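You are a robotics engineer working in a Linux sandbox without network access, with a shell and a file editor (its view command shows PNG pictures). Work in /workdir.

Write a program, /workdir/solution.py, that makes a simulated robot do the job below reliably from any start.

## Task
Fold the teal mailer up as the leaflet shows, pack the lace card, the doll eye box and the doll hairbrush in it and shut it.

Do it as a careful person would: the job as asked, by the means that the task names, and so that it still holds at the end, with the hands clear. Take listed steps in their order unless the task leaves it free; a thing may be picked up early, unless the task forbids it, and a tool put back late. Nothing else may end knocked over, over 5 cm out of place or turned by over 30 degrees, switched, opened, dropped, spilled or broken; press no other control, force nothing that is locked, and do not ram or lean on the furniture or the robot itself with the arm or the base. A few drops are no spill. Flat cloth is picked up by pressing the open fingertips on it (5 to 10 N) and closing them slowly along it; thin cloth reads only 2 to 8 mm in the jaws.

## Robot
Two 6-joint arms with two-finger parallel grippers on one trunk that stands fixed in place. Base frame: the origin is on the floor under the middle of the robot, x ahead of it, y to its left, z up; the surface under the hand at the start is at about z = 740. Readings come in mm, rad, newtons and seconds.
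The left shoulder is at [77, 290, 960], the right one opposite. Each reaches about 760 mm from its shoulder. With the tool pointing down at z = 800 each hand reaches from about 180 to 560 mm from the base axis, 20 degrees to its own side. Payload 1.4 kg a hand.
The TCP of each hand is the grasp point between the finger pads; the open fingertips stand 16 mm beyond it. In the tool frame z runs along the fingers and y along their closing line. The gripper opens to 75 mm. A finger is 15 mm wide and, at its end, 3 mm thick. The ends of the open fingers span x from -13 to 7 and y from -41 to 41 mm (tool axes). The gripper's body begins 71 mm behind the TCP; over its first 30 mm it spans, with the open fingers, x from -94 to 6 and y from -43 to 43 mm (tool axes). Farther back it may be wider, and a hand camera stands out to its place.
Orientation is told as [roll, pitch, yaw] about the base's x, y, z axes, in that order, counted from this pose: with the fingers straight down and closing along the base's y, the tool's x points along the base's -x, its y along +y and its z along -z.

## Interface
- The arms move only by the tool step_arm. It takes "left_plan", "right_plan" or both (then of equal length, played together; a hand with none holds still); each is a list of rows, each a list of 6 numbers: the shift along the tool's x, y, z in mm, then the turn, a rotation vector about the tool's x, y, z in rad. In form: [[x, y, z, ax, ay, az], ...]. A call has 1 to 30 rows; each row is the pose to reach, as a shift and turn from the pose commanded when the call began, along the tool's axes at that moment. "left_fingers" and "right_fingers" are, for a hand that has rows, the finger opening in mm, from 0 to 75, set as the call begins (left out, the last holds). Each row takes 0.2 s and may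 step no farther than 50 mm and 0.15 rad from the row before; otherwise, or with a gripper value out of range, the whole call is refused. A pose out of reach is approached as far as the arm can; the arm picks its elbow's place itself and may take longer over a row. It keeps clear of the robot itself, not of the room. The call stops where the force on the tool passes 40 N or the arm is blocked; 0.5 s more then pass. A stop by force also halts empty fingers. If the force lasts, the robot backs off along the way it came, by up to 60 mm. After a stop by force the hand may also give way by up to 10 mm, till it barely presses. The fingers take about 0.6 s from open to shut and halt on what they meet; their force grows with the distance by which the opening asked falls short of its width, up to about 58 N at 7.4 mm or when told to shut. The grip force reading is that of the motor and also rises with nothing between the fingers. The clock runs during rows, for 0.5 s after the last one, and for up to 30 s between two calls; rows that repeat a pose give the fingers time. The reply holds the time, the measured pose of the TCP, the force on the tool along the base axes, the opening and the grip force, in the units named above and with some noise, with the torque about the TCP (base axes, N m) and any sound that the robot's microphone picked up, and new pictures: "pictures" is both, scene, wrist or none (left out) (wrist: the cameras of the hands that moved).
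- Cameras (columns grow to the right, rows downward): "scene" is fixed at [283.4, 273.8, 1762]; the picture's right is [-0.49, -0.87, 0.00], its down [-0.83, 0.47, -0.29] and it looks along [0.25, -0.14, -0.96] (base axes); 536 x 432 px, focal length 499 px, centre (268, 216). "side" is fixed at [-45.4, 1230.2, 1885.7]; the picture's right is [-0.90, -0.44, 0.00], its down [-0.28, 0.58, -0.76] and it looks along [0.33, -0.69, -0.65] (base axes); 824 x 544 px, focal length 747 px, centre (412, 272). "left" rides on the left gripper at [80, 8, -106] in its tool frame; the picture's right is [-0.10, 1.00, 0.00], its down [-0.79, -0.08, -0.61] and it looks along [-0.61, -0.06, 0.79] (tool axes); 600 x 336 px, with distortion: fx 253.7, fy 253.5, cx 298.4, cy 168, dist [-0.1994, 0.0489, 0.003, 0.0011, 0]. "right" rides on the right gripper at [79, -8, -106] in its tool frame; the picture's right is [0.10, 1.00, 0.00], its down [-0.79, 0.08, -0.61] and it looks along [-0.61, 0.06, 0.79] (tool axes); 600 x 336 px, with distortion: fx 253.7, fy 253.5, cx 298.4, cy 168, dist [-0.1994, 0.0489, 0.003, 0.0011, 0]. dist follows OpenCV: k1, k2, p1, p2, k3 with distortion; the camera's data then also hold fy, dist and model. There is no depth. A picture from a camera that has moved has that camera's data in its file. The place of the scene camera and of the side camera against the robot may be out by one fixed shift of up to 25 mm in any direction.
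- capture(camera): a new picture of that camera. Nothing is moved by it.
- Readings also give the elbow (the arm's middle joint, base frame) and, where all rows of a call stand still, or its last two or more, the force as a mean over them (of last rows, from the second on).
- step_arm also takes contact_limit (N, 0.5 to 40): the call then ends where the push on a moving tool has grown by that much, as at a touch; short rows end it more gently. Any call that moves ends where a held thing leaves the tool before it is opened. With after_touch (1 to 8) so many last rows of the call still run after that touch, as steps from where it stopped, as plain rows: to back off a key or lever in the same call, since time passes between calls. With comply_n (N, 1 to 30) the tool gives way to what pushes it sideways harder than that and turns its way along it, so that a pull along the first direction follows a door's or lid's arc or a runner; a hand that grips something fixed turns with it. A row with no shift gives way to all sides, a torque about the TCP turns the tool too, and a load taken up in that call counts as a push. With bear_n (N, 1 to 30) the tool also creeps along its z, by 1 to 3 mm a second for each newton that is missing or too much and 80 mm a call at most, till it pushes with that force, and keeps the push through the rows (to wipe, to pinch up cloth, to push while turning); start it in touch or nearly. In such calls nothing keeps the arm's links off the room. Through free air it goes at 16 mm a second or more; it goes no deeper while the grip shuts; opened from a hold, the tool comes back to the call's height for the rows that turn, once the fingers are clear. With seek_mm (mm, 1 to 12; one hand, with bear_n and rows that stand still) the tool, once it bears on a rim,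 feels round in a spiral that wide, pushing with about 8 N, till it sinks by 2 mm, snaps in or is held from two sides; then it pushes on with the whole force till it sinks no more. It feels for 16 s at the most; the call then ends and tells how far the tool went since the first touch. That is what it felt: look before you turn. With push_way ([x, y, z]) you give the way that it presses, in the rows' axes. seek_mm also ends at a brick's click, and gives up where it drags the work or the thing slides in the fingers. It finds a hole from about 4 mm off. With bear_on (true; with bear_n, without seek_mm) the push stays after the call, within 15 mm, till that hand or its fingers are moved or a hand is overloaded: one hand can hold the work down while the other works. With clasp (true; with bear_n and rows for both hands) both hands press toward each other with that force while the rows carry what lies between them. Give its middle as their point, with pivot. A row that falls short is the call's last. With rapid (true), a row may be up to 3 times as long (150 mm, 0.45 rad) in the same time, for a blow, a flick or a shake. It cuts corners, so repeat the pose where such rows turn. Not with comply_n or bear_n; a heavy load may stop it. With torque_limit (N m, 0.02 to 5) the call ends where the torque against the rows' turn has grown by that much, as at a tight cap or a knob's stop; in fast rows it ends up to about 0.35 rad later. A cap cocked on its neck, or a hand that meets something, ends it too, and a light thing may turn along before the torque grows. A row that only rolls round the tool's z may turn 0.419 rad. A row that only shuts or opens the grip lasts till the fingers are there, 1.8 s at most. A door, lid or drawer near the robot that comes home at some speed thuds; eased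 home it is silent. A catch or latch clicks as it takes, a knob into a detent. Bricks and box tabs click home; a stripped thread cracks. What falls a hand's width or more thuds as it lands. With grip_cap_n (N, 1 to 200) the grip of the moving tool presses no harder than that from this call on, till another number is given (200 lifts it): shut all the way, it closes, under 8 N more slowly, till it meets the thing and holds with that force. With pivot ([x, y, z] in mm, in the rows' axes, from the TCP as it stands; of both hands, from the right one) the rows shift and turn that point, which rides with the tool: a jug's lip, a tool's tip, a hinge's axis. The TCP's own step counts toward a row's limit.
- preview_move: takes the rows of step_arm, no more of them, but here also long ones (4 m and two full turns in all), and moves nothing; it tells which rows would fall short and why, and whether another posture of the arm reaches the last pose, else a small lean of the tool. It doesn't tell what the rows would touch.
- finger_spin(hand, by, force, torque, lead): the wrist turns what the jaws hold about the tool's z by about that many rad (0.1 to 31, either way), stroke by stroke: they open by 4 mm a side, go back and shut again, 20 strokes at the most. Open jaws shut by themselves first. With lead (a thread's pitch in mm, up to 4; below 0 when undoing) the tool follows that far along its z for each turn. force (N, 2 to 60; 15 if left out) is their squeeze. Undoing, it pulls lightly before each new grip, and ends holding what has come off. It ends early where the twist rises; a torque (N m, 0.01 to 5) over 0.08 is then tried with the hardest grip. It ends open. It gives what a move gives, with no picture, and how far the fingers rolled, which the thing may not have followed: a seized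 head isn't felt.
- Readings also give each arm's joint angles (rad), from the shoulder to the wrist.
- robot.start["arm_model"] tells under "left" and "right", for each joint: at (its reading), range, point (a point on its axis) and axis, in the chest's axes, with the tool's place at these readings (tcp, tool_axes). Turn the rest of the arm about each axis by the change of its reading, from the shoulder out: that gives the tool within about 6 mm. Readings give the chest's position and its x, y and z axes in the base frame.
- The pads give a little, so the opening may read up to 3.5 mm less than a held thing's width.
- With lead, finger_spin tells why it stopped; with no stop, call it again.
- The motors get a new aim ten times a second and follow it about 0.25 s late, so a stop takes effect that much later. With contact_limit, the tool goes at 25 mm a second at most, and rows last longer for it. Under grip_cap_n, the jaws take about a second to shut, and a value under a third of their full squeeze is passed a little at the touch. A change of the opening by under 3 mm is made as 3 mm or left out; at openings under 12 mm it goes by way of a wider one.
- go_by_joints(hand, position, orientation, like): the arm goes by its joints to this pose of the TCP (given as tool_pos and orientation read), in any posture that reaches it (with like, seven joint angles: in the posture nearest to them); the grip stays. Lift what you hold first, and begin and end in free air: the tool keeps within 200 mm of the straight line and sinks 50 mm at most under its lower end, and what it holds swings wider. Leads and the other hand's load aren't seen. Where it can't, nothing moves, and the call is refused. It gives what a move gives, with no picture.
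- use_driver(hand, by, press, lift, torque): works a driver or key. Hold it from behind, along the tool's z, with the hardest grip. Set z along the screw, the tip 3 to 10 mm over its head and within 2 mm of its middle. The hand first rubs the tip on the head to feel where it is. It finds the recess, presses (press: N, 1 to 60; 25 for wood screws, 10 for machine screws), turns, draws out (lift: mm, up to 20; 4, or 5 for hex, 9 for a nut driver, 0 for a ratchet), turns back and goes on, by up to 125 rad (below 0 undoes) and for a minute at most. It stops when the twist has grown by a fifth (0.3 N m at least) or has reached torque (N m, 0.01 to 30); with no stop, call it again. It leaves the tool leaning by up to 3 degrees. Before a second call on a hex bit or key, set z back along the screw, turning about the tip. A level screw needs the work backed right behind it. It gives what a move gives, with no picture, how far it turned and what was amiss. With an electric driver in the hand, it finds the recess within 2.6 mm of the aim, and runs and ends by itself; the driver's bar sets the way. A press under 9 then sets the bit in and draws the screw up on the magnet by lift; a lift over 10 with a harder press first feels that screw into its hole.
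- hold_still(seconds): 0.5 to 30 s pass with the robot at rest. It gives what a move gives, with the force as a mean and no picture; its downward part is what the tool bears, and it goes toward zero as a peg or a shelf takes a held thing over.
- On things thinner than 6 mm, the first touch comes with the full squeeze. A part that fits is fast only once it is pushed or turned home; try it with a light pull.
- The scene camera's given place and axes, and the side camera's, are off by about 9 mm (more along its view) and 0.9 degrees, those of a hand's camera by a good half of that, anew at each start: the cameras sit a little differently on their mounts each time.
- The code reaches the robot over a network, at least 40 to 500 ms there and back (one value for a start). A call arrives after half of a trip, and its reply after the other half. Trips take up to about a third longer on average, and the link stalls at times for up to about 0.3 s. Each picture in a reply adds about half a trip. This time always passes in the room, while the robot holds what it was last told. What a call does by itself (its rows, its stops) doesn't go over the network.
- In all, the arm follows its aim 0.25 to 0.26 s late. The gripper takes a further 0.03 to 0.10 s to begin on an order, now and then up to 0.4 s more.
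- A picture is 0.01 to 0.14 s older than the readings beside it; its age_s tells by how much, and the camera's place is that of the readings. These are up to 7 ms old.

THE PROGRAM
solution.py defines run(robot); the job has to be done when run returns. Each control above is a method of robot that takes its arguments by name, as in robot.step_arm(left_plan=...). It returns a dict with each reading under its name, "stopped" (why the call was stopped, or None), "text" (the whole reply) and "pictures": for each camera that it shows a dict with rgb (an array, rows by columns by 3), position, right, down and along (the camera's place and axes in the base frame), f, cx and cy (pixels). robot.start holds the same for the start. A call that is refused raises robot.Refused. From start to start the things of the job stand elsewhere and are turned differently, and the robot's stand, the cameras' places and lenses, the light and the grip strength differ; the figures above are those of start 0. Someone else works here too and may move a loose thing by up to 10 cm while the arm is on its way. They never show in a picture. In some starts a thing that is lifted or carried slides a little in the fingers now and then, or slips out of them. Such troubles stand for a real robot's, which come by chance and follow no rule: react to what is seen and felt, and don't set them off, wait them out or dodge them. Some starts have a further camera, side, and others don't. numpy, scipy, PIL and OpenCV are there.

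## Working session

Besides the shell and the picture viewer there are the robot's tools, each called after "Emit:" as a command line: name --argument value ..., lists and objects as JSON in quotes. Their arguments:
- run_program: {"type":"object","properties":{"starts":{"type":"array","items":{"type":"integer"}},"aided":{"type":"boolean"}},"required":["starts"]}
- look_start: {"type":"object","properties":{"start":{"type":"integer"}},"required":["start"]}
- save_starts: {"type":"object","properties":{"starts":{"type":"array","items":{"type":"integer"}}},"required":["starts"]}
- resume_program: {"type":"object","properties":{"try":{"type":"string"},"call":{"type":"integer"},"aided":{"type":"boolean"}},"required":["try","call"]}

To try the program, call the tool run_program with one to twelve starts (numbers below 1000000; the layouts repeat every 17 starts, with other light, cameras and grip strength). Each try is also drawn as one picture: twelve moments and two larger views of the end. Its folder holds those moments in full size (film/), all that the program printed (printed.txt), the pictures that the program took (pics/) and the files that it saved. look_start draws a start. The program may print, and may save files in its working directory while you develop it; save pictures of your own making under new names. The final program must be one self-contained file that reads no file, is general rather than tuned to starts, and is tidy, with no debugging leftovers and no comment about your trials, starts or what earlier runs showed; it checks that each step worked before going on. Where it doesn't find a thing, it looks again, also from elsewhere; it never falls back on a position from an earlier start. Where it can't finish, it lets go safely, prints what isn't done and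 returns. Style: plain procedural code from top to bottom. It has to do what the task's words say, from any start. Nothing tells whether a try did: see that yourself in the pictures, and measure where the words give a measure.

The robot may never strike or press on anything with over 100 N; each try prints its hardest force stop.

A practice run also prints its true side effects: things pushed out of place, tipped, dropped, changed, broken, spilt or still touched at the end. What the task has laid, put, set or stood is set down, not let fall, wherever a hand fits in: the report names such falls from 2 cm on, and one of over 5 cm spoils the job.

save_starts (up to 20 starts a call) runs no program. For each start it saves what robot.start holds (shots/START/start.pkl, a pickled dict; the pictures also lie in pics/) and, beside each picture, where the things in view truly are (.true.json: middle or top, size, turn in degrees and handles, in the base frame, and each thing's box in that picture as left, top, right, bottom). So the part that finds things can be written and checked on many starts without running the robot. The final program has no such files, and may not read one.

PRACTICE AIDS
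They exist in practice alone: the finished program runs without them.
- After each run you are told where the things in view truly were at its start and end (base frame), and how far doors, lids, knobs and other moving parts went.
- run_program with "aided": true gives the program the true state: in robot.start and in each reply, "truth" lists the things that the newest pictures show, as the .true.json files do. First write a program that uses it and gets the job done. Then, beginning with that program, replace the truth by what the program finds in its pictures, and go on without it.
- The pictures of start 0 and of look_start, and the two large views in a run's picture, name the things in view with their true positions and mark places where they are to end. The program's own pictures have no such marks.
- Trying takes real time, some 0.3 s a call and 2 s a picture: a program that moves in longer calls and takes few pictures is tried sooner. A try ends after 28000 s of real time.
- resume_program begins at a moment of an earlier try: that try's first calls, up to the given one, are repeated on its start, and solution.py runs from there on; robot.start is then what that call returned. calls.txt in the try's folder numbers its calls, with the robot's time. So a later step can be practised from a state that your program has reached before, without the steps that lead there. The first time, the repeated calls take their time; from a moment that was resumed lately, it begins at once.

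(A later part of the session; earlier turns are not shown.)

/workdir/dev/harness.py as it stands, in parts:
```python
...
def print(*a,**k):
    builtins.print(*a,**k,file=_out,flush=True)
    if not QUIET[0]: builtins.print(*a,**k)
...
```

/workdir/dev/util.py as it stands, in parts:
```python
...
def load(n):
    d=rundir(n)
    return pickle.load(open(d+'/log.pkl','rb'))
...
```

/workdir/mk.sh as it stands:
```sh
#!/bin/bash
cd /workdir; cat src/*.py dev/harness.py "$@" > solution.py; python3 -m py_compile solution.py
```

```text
truly, at the start (base frame, mm): teal mailer middle [386.0, 19.0, 741.0], turned -92.0 degrees; lace card middle [515.0, -240.0, 748.0], turned 31.0 degrees; teal mailer inside top [390.0, 19.0, 743.0], turned -92.0 degrees; doll eye box middle [673.0, -175.0, 748.0], turned -64.0 degrees; doll hairbrush middle [595.0, -211.0, 748.0], turned -94.0 degrees; teal mailer right inner wall middle [378.0, -195.0, 741.0], turned to 0.0 degrees (shut 90.0, open 0.0); teal mailer right wall top middle [379.0, -156.0, 741.0], turned to 0.0 degrees (shut 90.0, open 0.0); teal mailer right outer wall middle [381.0, -116.0, 741.0], turned to -0.0 degrees (shut 90.0, open 0.0); pinned hair strip middle [335.0, -358.0, 756.0], turned 180.0 degrees; teal mailer right front ear middle [285.0, -100.0, 741.0], turned to -0.0 degrees (shut 90.0, open 0.0); pinned hair strip middle [391.0, -358.0, 756.0], turned -180.0 degrees; teal mailer front wall middle [288.0, 23.0, 741.0], turned to 0.0 degrees (shut 90.0, open 0.0); teal mailer left front ear middle [293.0, 145.0, 741.0], turned to -0.0 degrees (shut 90.0, open 0.0); pinned hair strip middle [447.0, -358.0, 756.0], turned -180.0 degrees; teal mailer right back ear middle [478.0, -107.0, 741.0], turned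 to 0.0 degrees (shut 90.0, open 0.0); teal mailer left outer wall middle [391.0, 154.0, 741.0], turned to 0.0 degrees (shut 90.0, open 0.0)
truly, at the end (base frame, mm): teal mailer middle [401.0, 80.0, 741.0], turned -98.0 degrees; lace card middle [409.0, 121.0, 751.0], turned -8.0 degrees; teal mailer inside top [405.0, 80.0, 743.0], turned -98.0 degrees; doll eye box middle [389.0, 34.0, 751.0], turned 171.0 degrees; doll hairbrush middle [394.0, 77.0, 751.0], turned 172.0 degrees; teal mailer right wall top middle [387.0, -14.0, 815.0], turned to 89.1 degrees (shut 90.0, open 0.0); teal mailer left wall top middle [414.0, 174.0, 815.0], turned to 89.7 degrees (shut 90.0, open 0.0); teal mailer right lid wing middle [390.0, -5.0, 785.0], turned to 92.5 degrees (shut 90.0, open 0.0); teal mailer left front ear middle [380.0, 179.0, 777.0], turned to 89.6 degrees (shut 90.0, open 0.0); teal mailer right outer wall middle [387.0, -17.0, 778.0], turned to 89.6 degrees (shut 90.0, open 0.0); teal mailer left lid wing middle [414.0, 164.0, 785.0], turned to 94.2 degrees (shut 90.0, open 0.0); teal mailer right inner wall middle [388.0, -10.0, 779.0], turned to 90.4 degrees (shut 90.0, open 0.0); teal mailer left outer wall middle [415.0, 178.0, 778.0], turned to 89.6 degrees (shut 90.0, open 0.0); teal mailer left inner wall middle [414.0, 171.0, 779.0], turned to 89.7 degrees (shut 90.0, open 0.0); teal mailer right back ear middle [420.0, -19.0, 776.0], turned to 89.6 degrees (shut 90.0, open 0.0); teal mailer left back ear middle [447.0, 170.0, 776.0], turned to 89.6 degrees (shut 90.0, open 0.0)
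truly, parts that move: teal mailer right inner wall turns from 90 (shut) to 0 (open) degrees: 0 at the start, 0 to 138.8 on the way, 90.4 at the end; teal mailer right wall top turns from 90 (shut) to 0 (open) degrees: 0 at the start, -0.8 to 89.9 on the way, 89.1 at the end; teal mailer right outer wall turns from 90 (shut) to 0 (open) degrees: -0 at the start, -0.1 to 90.4 on the way, 89.6 at the end; teal mailer right front ear turns from 90 (shut) to 0 (open) degrees: -0 at the start, -7.6 to 168.6 on the way, 89.6 at the end; teal mailer front wall turns from 90 (shut) to 0 (open) degrees: 0 at the start, 0 to 139.3 on the way, 89.6 at the end; teal mailer left front ear turns from 90 (shut) to 0 (open) degrees: -0 at the start, -7.6 to 171.9 on the way, 89.6 at the end; teal mailer right back ear turns from 90 (shut) to 0 (open) degrees: 0 at the start, -16.8 to 161.8 on the way, 89.6 at the end; teal mailer left outer wall turns from 90 (shut) to 0 (open) degrees: 0 at the start, -4.8 to 91.2 on the way, 89.6 at the end
Backing off: the right side has not latched

start 1009: the program ran to its end; ended at 1892 s after 1043 calls; force stops 0; side effects: none; picture: runs/122_start1009/film.png
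truly, at the start (base frame, mm): teal mailer middle [356.0, 173.0, 741.0], turned -100.0 degrees; lace card middle [530.0, -49.0, 748.0], turned 79.0 degrees; teal mailer inside top [360.0, 172.0, 743.0], turned -100.0 degrees; doll eye box middle [437.0, -75.0, 748.0], turned -10.0 degrees; doll hairbrush middle [514.0, -160.0, 748.0], turned 29.0 degrees; pinned hair strip middle [285.0, -258.0, 756.0], turned 180.0 degrees; pinned hair strip middle [341.0, -258.0, 756.0], turned -180.0 degrees; teal mailer right inner wall middle [318.0, -38.0, 741.0], turned to 0.0 degrees (shut 90.0, open 0.0); pinned hair strip middle [397.0, -258.0, 756.0], turned -180.0 degrees; teal mailer right wall top middle [325.0, 1.0, 741.0], turned to 0.0 degrees (shut 90.0, open 0.0); pinned hair strip middle [453.0, -258.0, 756.0], turned -180.0 degrees; teal mailer front wall middle [260.0, 190.0, 741.0], turned to 0.0 degrees (shut 90.0, open 0.0); teal mailer right outer wall middle [332.0, 40.0, 741.0], turned to -0.0 degrees (shut 90.0, open 0.0); teal mailer right front ear middle [239.0, 69.0, 741.0], turned to -0.0 degrees (shut 90.0, open 0.0); teal mailer right back ear middle [429.0, 35.0, 741.0], turned to 0.0 degrees (shut 90.0, open 0.0); pinned hair strip middle [509.0, -258.0, 756.0], turned -180.0 degrees
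truly, at the end (base frame, mm): teal mailer middle [400.0, 83.0, 741.0], turned -98.0 degrees; lace card middle [413.0, 121.0, 751.0], turned -8.0 degrees; teal mailer inside top [404.0, 82.0, 743.0], turned -98.0 degrees; doll hairbrush middle [396.0, 78.0, 751.0], turned -9.0 degrees; teal mailer right wall top middle [387.0, -11.0, 815.0], turned to 89.1 degrees (shut 90.0, open 0.0); teal mailer left wall top middle [414.0, 177.0, 815.0], turned to 89.5 degrees (shut 90.0, open 0.0); teal mailer left front ear middle [380.0, 182.0, 777.0], turned to 89.5 degrees (shut 90.0, open 0.0); teal mailer right lid wing middle [389.0, -2.0, 785.0], turned to 93.5 degrees (shut 90.0, open 0.0); teal mailer left lid wing middle [413.0, 167.0, 785.0], turned to 94.4 degrees (shut 90.0, open 0.0); teal mailer right outer wall middle [386.0, -15.0, 778.0], turned to 89.6 degrees (shut 90.0, open 0.0); teal mailer left outer wall middle [414.0, 180.0, 778.0], turned to 89.6 degrees (shut 90.0, open 0.0); teal mailer right inner wall middle [387.0, -8.0, 779.0], turned to 90.3 degrees (shut 90.0, open 0.0); teal mailer right front ear middle [353.0, -6.0, 777.0], turned to 89.5 degrees (shut 90.0, open 0.0); teal mailer left inner wall middle [413.0, 173.0, 779.0], turned to 90.0 degrees (shut 90.0, open 0.0); teal mailer right back ear middle [420.0, -16.0, 776.0], turned to 89.6 degrees (shut 90.0, open 0.0); teal mailer left back ear middle [447.0, 172.0, 776.0], turned to 89.6 degrees (shut 90.0, open 0.0)
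truly, parts that move: teal mailer right inner wall turns from 90 (shut) to 0 (open) degrees: 0 at the start, 0 to 137.7 on the way, 90.3 at the end; teal mailer right wall top turns from 90 (shut) to 0 (open) degrees: 0 at the start, -0.5 to 91.2 on the way, 89.1 at the end; teal mailer front wall turns from 90 (shut) to 0 (open) degrees: 0 at the start, 0 to 143.3 on the way, 89.3 at the end; teal mailer right outer wall turns from 90 (shut) to 0 (open) degrees: -0 at the start, -0.1 to 90.4 on the way, 89.6 at the end; teal mailer right front ear turns from 90 (shut) to 0 (open) degrees: -0 at the start, -17 to 162.8 on the way, 89.5 at the end; teal mailer right back ear turns from 90 (shut) to 0 (open) degrees: 0 at the start, -20.5 to 165 on the way, 89.6 at the end; teal mailer left front ear turns from 90 (shut) to 0 (open) degrees: -0 at the start, -15.1 to 167.5 on the way, 89.5 at the end; teal mailer left inner wall turns from 90 (shut) to 0 (open) degrees: 0 at the start, 0 to 138.1 on the way, 90 at the end

start 1010: the program ran to its end; ended at 2160 s after 1052 calls; force stops 0; side effects: none; picture: runs/122_start1010/film.png
truly, at the start (base frame, mm): teal mailer middle [402.0, 214.0, 741.0], turned -94.0 degrees; lace card middle [416.0, -129.0, 748.0], turned 164.0 degrees; teal mailer inside top [406.0, 214.0, 743.0], turned -94.0 degrees; doll eye box middle [659.0, 10.0, 748.0], turned 60.0 degrees; doll hairbrush middle [569.0, -65.0, 748.0], turned -63.0 degrees; pinned hair strip middle [335.0, -258.0, 756.0], turned 180.0 degrees; pinned hair strip middle [391.0, -258.0, 756.0], turned -180.0 degrees; teal mailer right inner wall middle [387.0, 0.0, 741.0], turned to 0.0 degrees (shut 90.0, open 0.0); pinned hair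 strip middle [447.0, -258.0, 756.0], turned -180.0 degrees; teal mailer right front ear middle [297.0, 98.0, 741.0], turned to -0.0 degrees (shut 90.0, open 0.0); teal mailer front wall middle [304.0, 220.0, 741.0], turned to 0.0 degrees (shut 90.0, open 0.0); teal mailer right wall top middle [390.0, 39.0, 741.0], turned to 0.0 degrees (shut 90.0, open 0.0); teal mailer right outer wall middle [393.0, 79.0, 741.0], turned to -0.0 degrees (shut 90.0, open 0.0); pinned hair strip middle [503.0, -258.0, 756.0], turned -180.0 degrees; teal mailer left front ear middle [313.0, 342.0, 741.0], turned to -0.0 degrees (shut 90.0, open 0.0); teal mailer right back ear middle [490.0, 85.0, 741.0], turned to 0.0 degrees (shut 90.0, open 0.0)
truly, at the end (base frame, mm): teal mailer middle [405.0, 84.0, 741.0], turned -97.0 degrees; lace card middle [414.0, 123.0, 751.0], turned 173.0 degrees; teal mailer inside top [409.0, 84.0, 743.0], turned -97.0 degrees; doll eye box middle [401.0, 39.0, 751.0], turned -6.0 degrees; doll hairbrush middle [401.0, 81.0, 751.0], turned 173.0 degrees; teal mailer right wall top middle [393.0, -10.0, 815.0], turned to 89.1 degrees (shut 90.0, open 0.0); teal mailer left wall top middle [417.0, 179.0, 815.0], turned to 89.4 degrees (shut 90.0, open 0.0); teal mailer right lid wing middle [396.0, -1.0, 785.0], turned to 92.8 degrees (shut 90.0, open 0.0); teal mailer right outer wall middle [393.0, -13.0, 778.0], turned to 89.6 degrees (shut 90.0, open 0.0); teal mailer left front ear middle [384.0, 183.0, 777.0], turned to 89.5 degrees (shut 90.0, open 0.0); teal mailer right front ear middle [359.0, -6.0, 777.0], turned to 89.6 degrees (shut 90.0, open 0.0); teal mailer right inner wall middle [394.0, -6.0, 779.0], turned to 90.3 degrees (shut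 90.0, open 0.0); teal mailer left lid wing middle [418.0, 168.0, 785.0], turned to 94.8 degrees (shut 90.0, open 0.0); teal mailer left outer wall middle [418.0, 182.0, 778.0], turned to 89.6 degrees (shut 90.0, open 0.0); teal mailer left inner wall middle [417.0, 175.0, 779.0], turned to 90.0 degrees (shut 90.0, open 0.0); teal mailer right back ear middle [426.0, -14.0, 776.0], turned to 89.6 degrees (shut 90.0, open 0.0)
truly, parts that move: teal mailer right inner wall turns from 90 (shut) to 0 (open) degrees: 0 at the start, 0 to 138.3 on the way, 90.3 at the end; teal mailer right front ear turns from 90 (shut) to 0 (open) degrees: -0 at the start, -11.8 to 163.1 on the way, 89.6 at the end; teal mailer front wall turns from 90 (shut) to 0 (open) degrees: 0 at the start, 0 to 141.5 on the way, 89.4 at the end; teal mailer right wall top turns from 90 (shut) to 0 (open) degrees: 0 at the start, -2 to 91.4 on the way, 89.1 at the end; teal mailer right outer wall turns from 90 (shut) to 0 (open) degrees: -0 at the start, -0.1 to 90.4 on the way, 89.6 at the end; teal mailer left front ear turns from 90 (shut) to 0 (open) degrees: -0 at the start, -11.8 to 167.1 on the way, 89.5 at the end; teal mailer right back ear turns from 90 (shut) to 0 (open) degrees: 0 at the start, -24.3 to 165.5 on the way, 89.6 at the end; teal mailer left inner wall turns from 90 (shut) to 0 (open) degrees: 0 at the start, 0 to 137.4 on the way, 90 at the end

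start 1011: the program ran to its end; ended at 1736 s after 1047 calls; force stops 0; side effects: none; picture: runs/122_start1011/film.png
truly, at the start (base frame, mm): teal mailer middle [358.0, 182.0, 741.0], turned -101.0 degrees; lace card middle [587.0, -33.0, 748.0], turned 124.0 degrees; teal mailer inside top [362.0, 181.0, 743.0], turned -101.0 degrees; doll eye box middle [625.0, -129.0, 748.0], turned -101.0 degrees; doll hairbrush middle [439.0, -142.0, 748.0], turned 34.0 degrees; teal mailer front wall middle [262.0, 201.0, 741.0], turned to 0.0 degrees (shut 90.0, open 0.0); teal mailer back wall middle [454.0, 163.0, 741.0], turned to -0.0 degrees (shut 90.0, open 0.0); teal mailer left outer wall middle [385.0, 314.0, 741.0], turned to 0.0 degrees (shut 90.0, open 0.0); teal mailer right outer wall middle [332.0, 50.0, 741.0], turned to 0.0 degrees (shut 90.0, open 0.0); teal mailer left front ear middle [287.0, 321.0, 741.0], turned to -0.0 degrees (shut 90.0, open 0.0); pinned hair strip middle [335.0, -546.0, 756.0], turned 0.0 degrees; teal mailer left back ear middle [477.0, 283.0, 741.0], turned to 0.0 degrees (shut 90.0, open 0.0); teal mailer right front ear middle [239.0, 81.0, 741.0], turned to -0.0 degrees (shut 90.0, open 0.0); teal mailer right back ear middle [429.0, 43.0, 741.0], turned to 0.0 degrees (shut 90.0, open 0.0); teal mailer left wall top middle [392.0, 354.0, 741.0], turned to 0.0 degrees (shut 90.0, open 0.0); pinned hair strip middle [391.0, -546.0, 756.0], turned 0.0 degrees
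truly, at the end (base frame, mm): teal mailer middle [398.0, 78.0, 741.0], turned -97.0 degrees; lace card middle [407.0, 120.0, 751.0], turned 173.0 degrees; teal mailer inside top [402.0, 77.0, 743.0], turned -97.0 degrees; doll eye box middle [390.0, 30.0, 751.0], turned 174.0 degrees; teal mailer right wall top middle [386.0, -17.0, 815.0], turned to 88.2 degrees (shut 90.0, open 0.0); teal mailer left wall top middle [410.0, 172.0, 815.0], turned to 89.3 degrees (shut 90.0, open 0.0); teal mailer right lid wing middle [388.0, -8.0, 785.0], turned to 91.9 degrees (shut 90.0, open 0.0); teal mailer left front ear middle [376.0, 176.0, 777.0], turned to 89.5 degrees (shut 90.0, open 0.0); teal mailer right outer wall middle [385.0, -20.0, 778.0], turned to 89.6 degrees (shut 90.0, open 0.0); teal mailer left lid wing middle [410.0, 163.0, 785.0], turned to 91.5 degrees (shut 90.0, open 0.0); teal mailer right front ear middle [352.0, -13.0, 777.0], turned to 89.5 degrees (shut 90.0, open 0.0); teal mailer right inner wall middle [386.0, -13.0, 779.0], turned to 91.2 degrees (shut 90.0, open 0.0); teal mailer left outer wall middle [410.0, 175.0, 778.0], turned to 89.6 degrees (shut 90.0, open 0.0); teal mailer left inner wall middle [409.0, 168.0, 779.0], turned to 90.1 degrees (shut 90.0, open 0.0); teal mailer right back ear middle [419.0, -21.0, 776.0], turned to 89.6 degrees (shut 90.0, open 0.0); teal mailer left back ear middle [443.0, 168.0, 776.0], turned to 89.6 degrees (shut 90.0, open 0.0)
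truly, parts that move: teal mailer front wall turns from 90 (shut) to 0 (open) degrees: 0 at the start, 0 to 143.5 on the way, 89.4 at the end; teal mailer back wall turns from 90 (shut) to 0 (open) degrees: -0 at the start, -0.1 to 147.3 on the way, 90.9 at the end; teal mailer left outer wall turns from 90 (shut) to 0 (open) degrees: 0 at the start, -2.6 to 90.3 on the way, 89.6 at the end; teal mailer right outer wall turns from 90 (shut) to 0 (open) degrees: 0 at the start, -0.1 to 90.4 on the way, 89.6 at the end; teal mailer left front ear turns from 90 (shut) to 0 (open) degrees: -0 at the start, -13.8 to 165.6 on the way, 89.5 at the end; teal mailer left back ear turns from 90 (shut) to 0 (open) degrees: 0 at the start, -22.7 to 168.4 on the way, 89.6 at the end; teal mailer right front ear turns from 90 (shut) to 0 (open) degrees: -0 at the start, -18.2 to 158.5 on the way, 89.5 at the end; teal mailer right back ear turns from 90 (shut) to 0 (open) degrees: 0 at the start, -22.7 to 165.2 on the way, 89.6 at the end
```

View /workdir/runs/122_start1004/film.png

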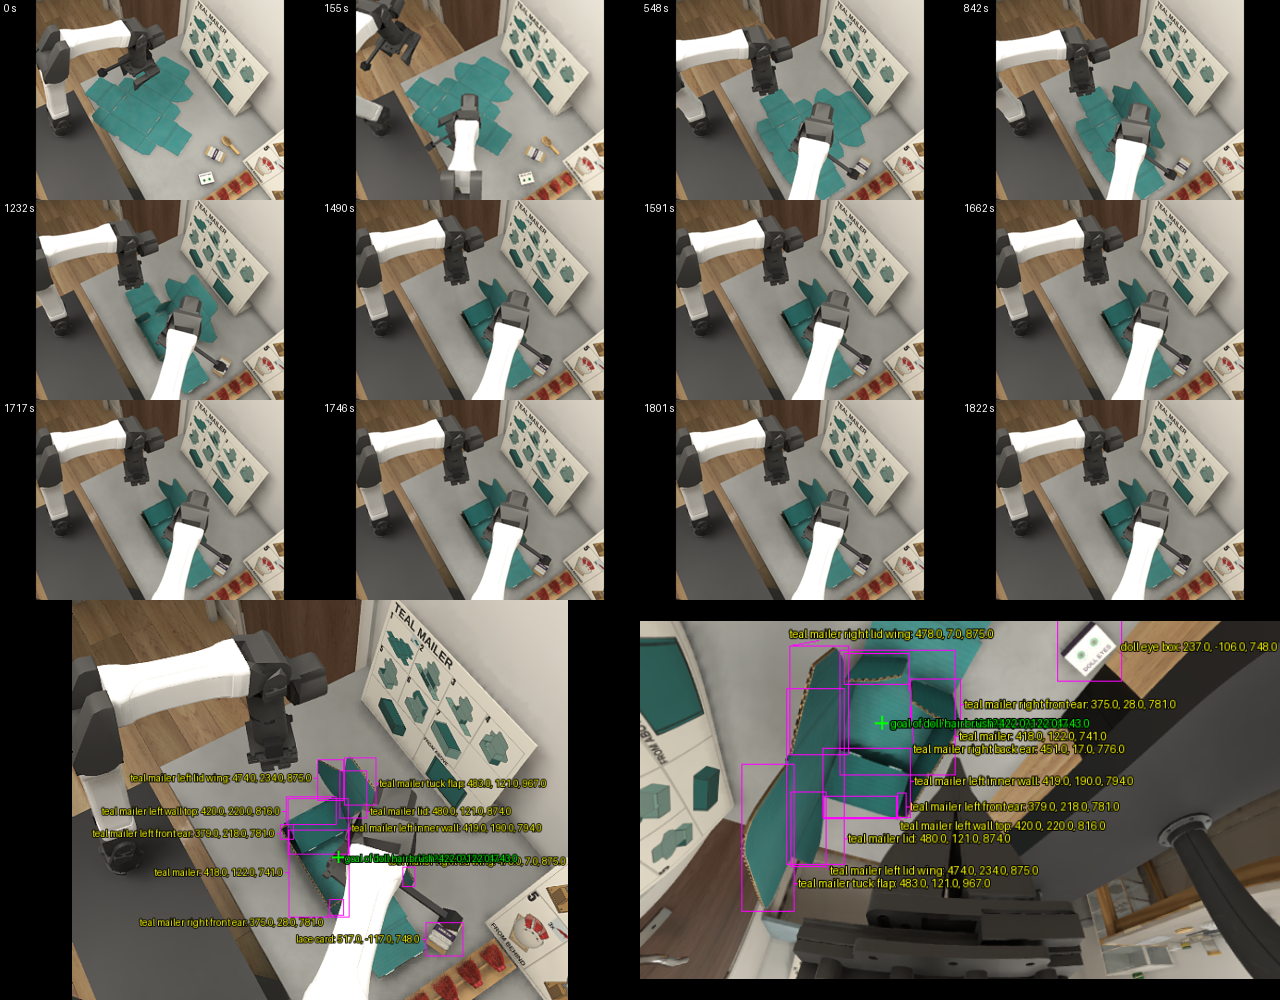

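```bash
cd /workdir; ls runs/122_start1004 | head; grep -n "" runs/122_start1004/calls.txt | sed -n 560,690p | cut -c1-110 | awk 'NR%1==0' | grep -n -v "step_arm" | head -40
```

```text
calls.txt
film
film.png
pics
printed.txt
solution.py
21:580:580 1230.4 s hold_still
22:581:581 1230.8 s capture
23:582:582 1231.3 s capture
24:583:583 1231.9 s capture
27:586:586 1237.5 s hold_still
28:587:587 1237.9 s capture
29:588:588 1238.5 s capture
30:589:589 1239.1 s capture
32:591:591 1244.7 s capture
56:615:615 1290.0 s capture
57:616:616 1290.6 s capture
```

```bash
cd /workdir && cat > dev/x.py <<'E'
COUNT=[0]
_fs=fold_side
def fold_side(side):
    COUNT[0]+=1
    if COUNT[0]>1 or side=='right': raise SystemExit
    _fs(side)
E
./mk.sh dev/x.py; cat tmp/q3.py
```

```text
exec(open('/workdir/dev/off.py').read())
import glob
I=lambda x:' '.join('%d'%round(v) for v in x)
for d in sys.argv[1:]:
    L=load(d)['log']; print(d)
    for i,e in enumerate(L):
        T={tname(t['name'].replace('teal mailer ','')):t for t in e['r'].get('truth',[])}; g=lambda k:T.get(k,{}).get('now',np.nan)
        h='left'; R=e['true'][h][:3,:3]; tip=apply(e['true'][h],TIP)
        if e['name']=='step_arm' and g('left top')>45 and tip[2]<762 and 55<np.degrees(np.arcsin(-R[2,2]))<62 and e['r'][h+'_grip_width']<25 and abs(R[1,2])<.15 and 'teal mailer' in T:
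            m=T['teal mailer']; M=inverse(on_table(*m['centre'][:2],np.radians(m['yaw']+90))); Rm=M[:3,:3]@R
            print(' ',e['n'],'top %.1f in %.1f out %.1f fr %.1f bk %.1f e %.0f %.0f'%(g('left top'),g('left inner'),g('left outer'),g('front'),g('back'),g('left front ear'),g('left back ear')),'tip',I(apply(M,tip)),'palm',I(apply(M,apply(e['true'][h],vec(8,0,-68)))),'roll %.1f yaw %.1f'%(np.degrees(Rm[2,1]),np.degrees(Rm[0,1])),'w%.1f g%.0f F%s'%(e['r'][h+'_grip_width'],e['r'][h+'_grip_force'],I(e['r'][h+'_contact_force'])),'C'*e['r']['text'].count('click'))
```

Emit:
run_program --starts '[1004]' --aided true

```text
start 1004: the program ran to its end; ended at 1417 s after 687 calls; force stops 0; side effects: none; picture: runs/123_start1004/film.png
truly, at the start (base frame, mm): teal mailer middle [345.0, 261.0, 741.0], turned -66.0 degrees; lace card middle [525.0, -63.0, 748.0], turned 119.0 degrees; teal mailer inside top [349.0, 262.0, 743.0], turned -66.0 degrees; doll eye box middle [437.0, -121.0, 748.0], turned 162.0 degrees; doll hairbrush middle [600.0, -67.0, 748.0], turned 96.0 degrees; pinned hair strip middle [341.0, -496.0, 756.0], turned 0.0 degrees; pinned hair strip middle [397.0, -496.0, 756.0], turned 0.0 degrees; pinned hair strip middle [285.0, -496.0, 756.0], turned 0.0 degrees; pinned hair strip middle [453.0, -496.0, 756.0], turned 0.0 degrees; teal mailer back wall middle [435.0, 300.0, 741.0], turned to -0.0 degrees (shut 90.0, open 0.0); teal mailer left outer wall middle [291.0, 384.0, 741.0], turned to 0.0 degrees (shut 90.0, open 0.0); pinned hair strip middle [509.0, -496.0, 756.0], turned 0.0 degrees; teal mailer left back ear middle [384.0, 412.0, 741.0], turned to 0.0 degrees (shut 90.0, open 0.0); teal mailer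 front wall middle [255.0, 221.0, 741.0], turned to 0.0 degrees (shut 90.0, open 0.0); teal mailer left wall top middle [274.0, 421.0, 741.0], turned to 0.0 degrees (shut 90.0, open 0.0); teal mailer left front ear middle [207.0, 334.0, 741.0], turned to -0.0 degrees (shut 90.0, open 0.0)
truly, at the end (base frame, mm): teal mailer middle [395.0, 121.0, 741.0], turned -92.0 degrees; lace card middle [515.0, -118.0, 748.0], turned -158.0 degrees; teal mailer inside top [399.0, 121.0, 743.0], turned -92.0 degrees; doll eye box middle [234.0, -111.0, 748.0], turned -97.0 degrees; doll hairbrush middle [503.0, -346.0, 748.0], turned -60.0 degrees; teal mailer left lid wing middle [456.0, 231.0, 875.0], turned to 20.9 degrees (shut 90.0, open 0.0); teal mailer right lid wing middle [458.0, 4.0, 874.0], turned to 0.0 degrees (shut 90.0, open 0.0); teal mailer left wall top middle [398.0, 216.0, 815.0], turned to 89.8 degrees (shut 90.0, open 0.0); teal mailer tuck flap middle [468.0, 118.0, 967.0], turned to -1.0 degrees (shut 90.0, open 0.0); teal mailer left front ear middle [364.0, 217.0, 777.0], turned to 89.5 degrees (shut 90.0, open 0.0); teal mailer left outer wall middle [398.0, 219.0, 778.0], turned to 89.6 degrees (shut 90.0, open 0.0); teal mailer right front ear middle [358.0, 26.0, 777.0], turned to 87.1 degrees (shut 90.0, open 0.0); teal mailer left inner wall middle [398.0, 212.0, 779.0], turned to 89.7 degrees (shut 90.0, open 0.0); teal mailer lid middle [462.0, 119.0, 874.0], turned to -1.5 degrees (shut 90.0, open 0.0); teal mailer right back ear middle [427.0, 23.0, 778.0], turned to 86.9 degrees (shut 90.0, open 0.0); teal mailer left back ear middle [433.0, 215.0, 778.0], turned to 89.5 degrees (shut 90.0, open 0.0)
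truly, parts that move: teal mailer back wall turns from 90 (shut) to 0 (open) degrees: -0 at the start, -0.1 to 148.6 on the way, 88.2 at the end; teal mailer left outer wall turns from 90 (shut) to 0 (open) degrees: 0 at the start, -3.4 to 91.9 on the way, 89.6 at the end; teal mailer left back ear turns from 90 (shut) to 0 (open) degrees: 0 at the start, -27 to 168.5 on the way, 89.5 at the end; teal mailer front wall turns from 90 (shut) to 0 (open) degrees: 0 at the start, 0 to 143.6 on the way, 89.6 at the end; teal mailer left wall top turns from 90 (shut) to 0 (open) degrees: 0 at the start, -0.5 to 90.7 on the way, 89.8 at the end; teal mailer left front ear turns from 90 (shut) to 0 (open) degrees: -0 at the start, -14.6 to 165.2 on the way, 89.5 at the end; teal mailer left inner wall turns from 90 (shut) to 0 (open) degrees: 0 at the start, 0 to 136.8 on the way, 89.7 at the end; teal mailer right outer wall turns from 90 (shut) to 0 (open) degrees: -0 at the start, -0.1 to 2.3 on the way, 0.2 at the end
real 788 cpu 77 sim 1416.4
```

```bash
cd /workdir && sed -n 612,715p runs/122_start1004/calls.txt | awk '{printf "%s:%s%s ", $1, $2-l, ($4=="step_arm"?"":substr($4,1,1)); l=$2} END{print ""}'; python3 - <<'E'
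import sys; sys.path.insert(0,'dev')
from util import *
L=load('123.1004')['log']; last=0; out=[]
i0=[l['n'] for l in L if l['name']=='capture'][-8:]
print(i0)
for l in L:
    t=l['r'].get('time_s',last)
    if l['n']>=i0[0]-70: out.append(f"{l['n']}:{t-last:.1f}{'' if l['name']=='step_arm' else l['name'][0]}"+('L' if 'left the' in str(l['r'].get('stopped')) else '')+('C' if 'click' in l['r']['text'] else ''))
    last=t
print(*out)
E
ls runs/122_start1004/pics | tail -5; head -3 runs/122_start1004/calls.txt
```

```text
612:1283.5 613:3.4 614:2.7 615:0.4c 616:0.6c 617:2.1 618:1.3 619:1.3 620:1.3 621:1.3 622:1.9 623:1.3 624:1.1 625:1.1 626:1.6 627:1.8 628:1.6 629:1.6 630:1.1 631:1.1 632:1.6 633:1.1 634:1.6 635:1.1 636:1.1 637:1.3 638:1.3 639:1.3 640:1.3 641:1.3 642:1.3 643:1.1 644:1.1 645:3.6 646:2.1 647:2.7 648:2.8 649:3.2 650:2.1 651:1.7 652:2 653:2.2 654:1.7 655:1.7 656:1.7 657:2.3 658:2.7 659:2.7 660:2.7 661:1.8 662:1.7 663:1.7 664:1.7 665:1.7 666:1.7 667:1.7 668:3.3 669:2.7 670:2.7 671:2.8 672:2.5 673:1.7 674:1.6 675:1.8 676:1.7 677:1.7 678:1.7 679:2.5 680:2.7 681:1.9 682:1.7 683:1.7 684:1.7 685:1.7 686:1.7 687:1.7 688:3.1 689:2.7 690:2.7 691:2.4 692:1.7 693:1.7 694:1.7 695:1.7 696:1.7 697:1.7 698:1.7 699:2.3 700:2.5 701:2.2 702:1.7 703:1.7 704:2.1 705:2.1 706:1.7 707:3.1 708:1.7 709:3.1 710:3.4 711:3.3 712:1.5 713:1.7 714:1.4h 715:0.4c 
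[600, 601, 604, 628, 629, 684, 685, 686]
530:1.3 531:3.1 532:2.9 533:5.8 534:7.0 535:2.9 536:1.4h 537:0.0c 538:0.0c 539:0.0c 540:3.6h 541:4.2 542:0.0c 543:2.3 544:2.9 545:12.2 546:2.5 547:1.4 548:1.3 549:1.3 550:1.5 551:1.7 552:1.9 553:1.5 554:1.5 555:1.5 556:1.5 557:1.3 558:1.3 559:3.7 560:3.0 561:4.1 562:4.1 563:1.4h 564:0.0c 565:0.0c 566:0.0c 567:3.6h 568:4.2 569:0.0c 570:2.3 571:2.9 572:6.6 573:2.5 574:1.3 575:1.3 576:1.3 577:1.5 578:1.8 579:1.7 580:1.7 581:1.3 582:1.3 583:1.3 584:1.3 585:1.2 586:3.3 587:2.9 588:7.1 589:3.3 590:4.1 591:1.4h 592:0.0c 593:0.0c 594:0.0c 595:3.7h 596:1.7 597:1.7 598:1.4h 599:0.0c 600:0.0c 601:0.0c 602:4.1h 603:4.2 604:0.0c 605:2.3 606:2.9 607:6.1 608:2.7 609:1.3 610:1.5 611:1.5 612:1.5 613:1.5 614:1.3 615:1.3 616:1.3 617:1.4 618:1.3 619:1.3 620:1.3 621:1.7 622:1.2 623:1.5 624:1.1 625:3.3 626:3.3 627:2.9 628:0.0c 629:0.0c 630:3.1 631:1.3 632:1.3 633:1.2 634:1.3 635:2.2 636:1.0 637:1.2 638:1.1 639:1.6 640:1.6 641:1.6 642:1.1 643:1.6 644:1.6 645:1.1 646:1.1 647:1.1 648:1.1 649:1.1 650:1.3 651:1.3 652:1.3 653:1.3 654:1.3 655:1.8 656:1.6 657:1.2 658:2.2L 659:2.3 660:2.2 661:2.7 662:2.1 663:1.7 664:1.7C 665:1.7 666:1.7 667:1.7 668:1.7 669:1.7 670:1.7 671:2.3 672:1.7 673:2.7 674:2.5 675:1.3 676:2.9 677:2.8 678:2.7 679:1.1g 680:1.8 681:1.9 682:1.1g 683:1.4h 684:0.0c 685:0.0c 686:0.0c 687:5.6h
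937_left.png
938_right.json
938_right.png
939_scene.json
939_scene.png
1 1.1 s go_by_joints
2 4.6 s step_arm
3 5.8 s go_by_joints
```

```bash
cd /workdir && cp tmp/final_v1.py solution.py && cat src/*.py | diff - tmp/final_v1.py && wc -l src/*.py
```

```text
    92 src/a_math.py
   267 src/b_arm.py
   100 src/c_mailer.py
   235 src/d_vision.py
    82 src/d_vision2.py
   116 src/d_vision3.py
   106 src/e_start.py
   194 src/f_hand.py
   119 src/f_look.py
   159 src/g_fold.py
   111 src/h_walls.py
   254 src/i_sides.py
   258 src/j_things.py
   200 src/k_lid.py
    45 src/l_run.py
  2338 total
```

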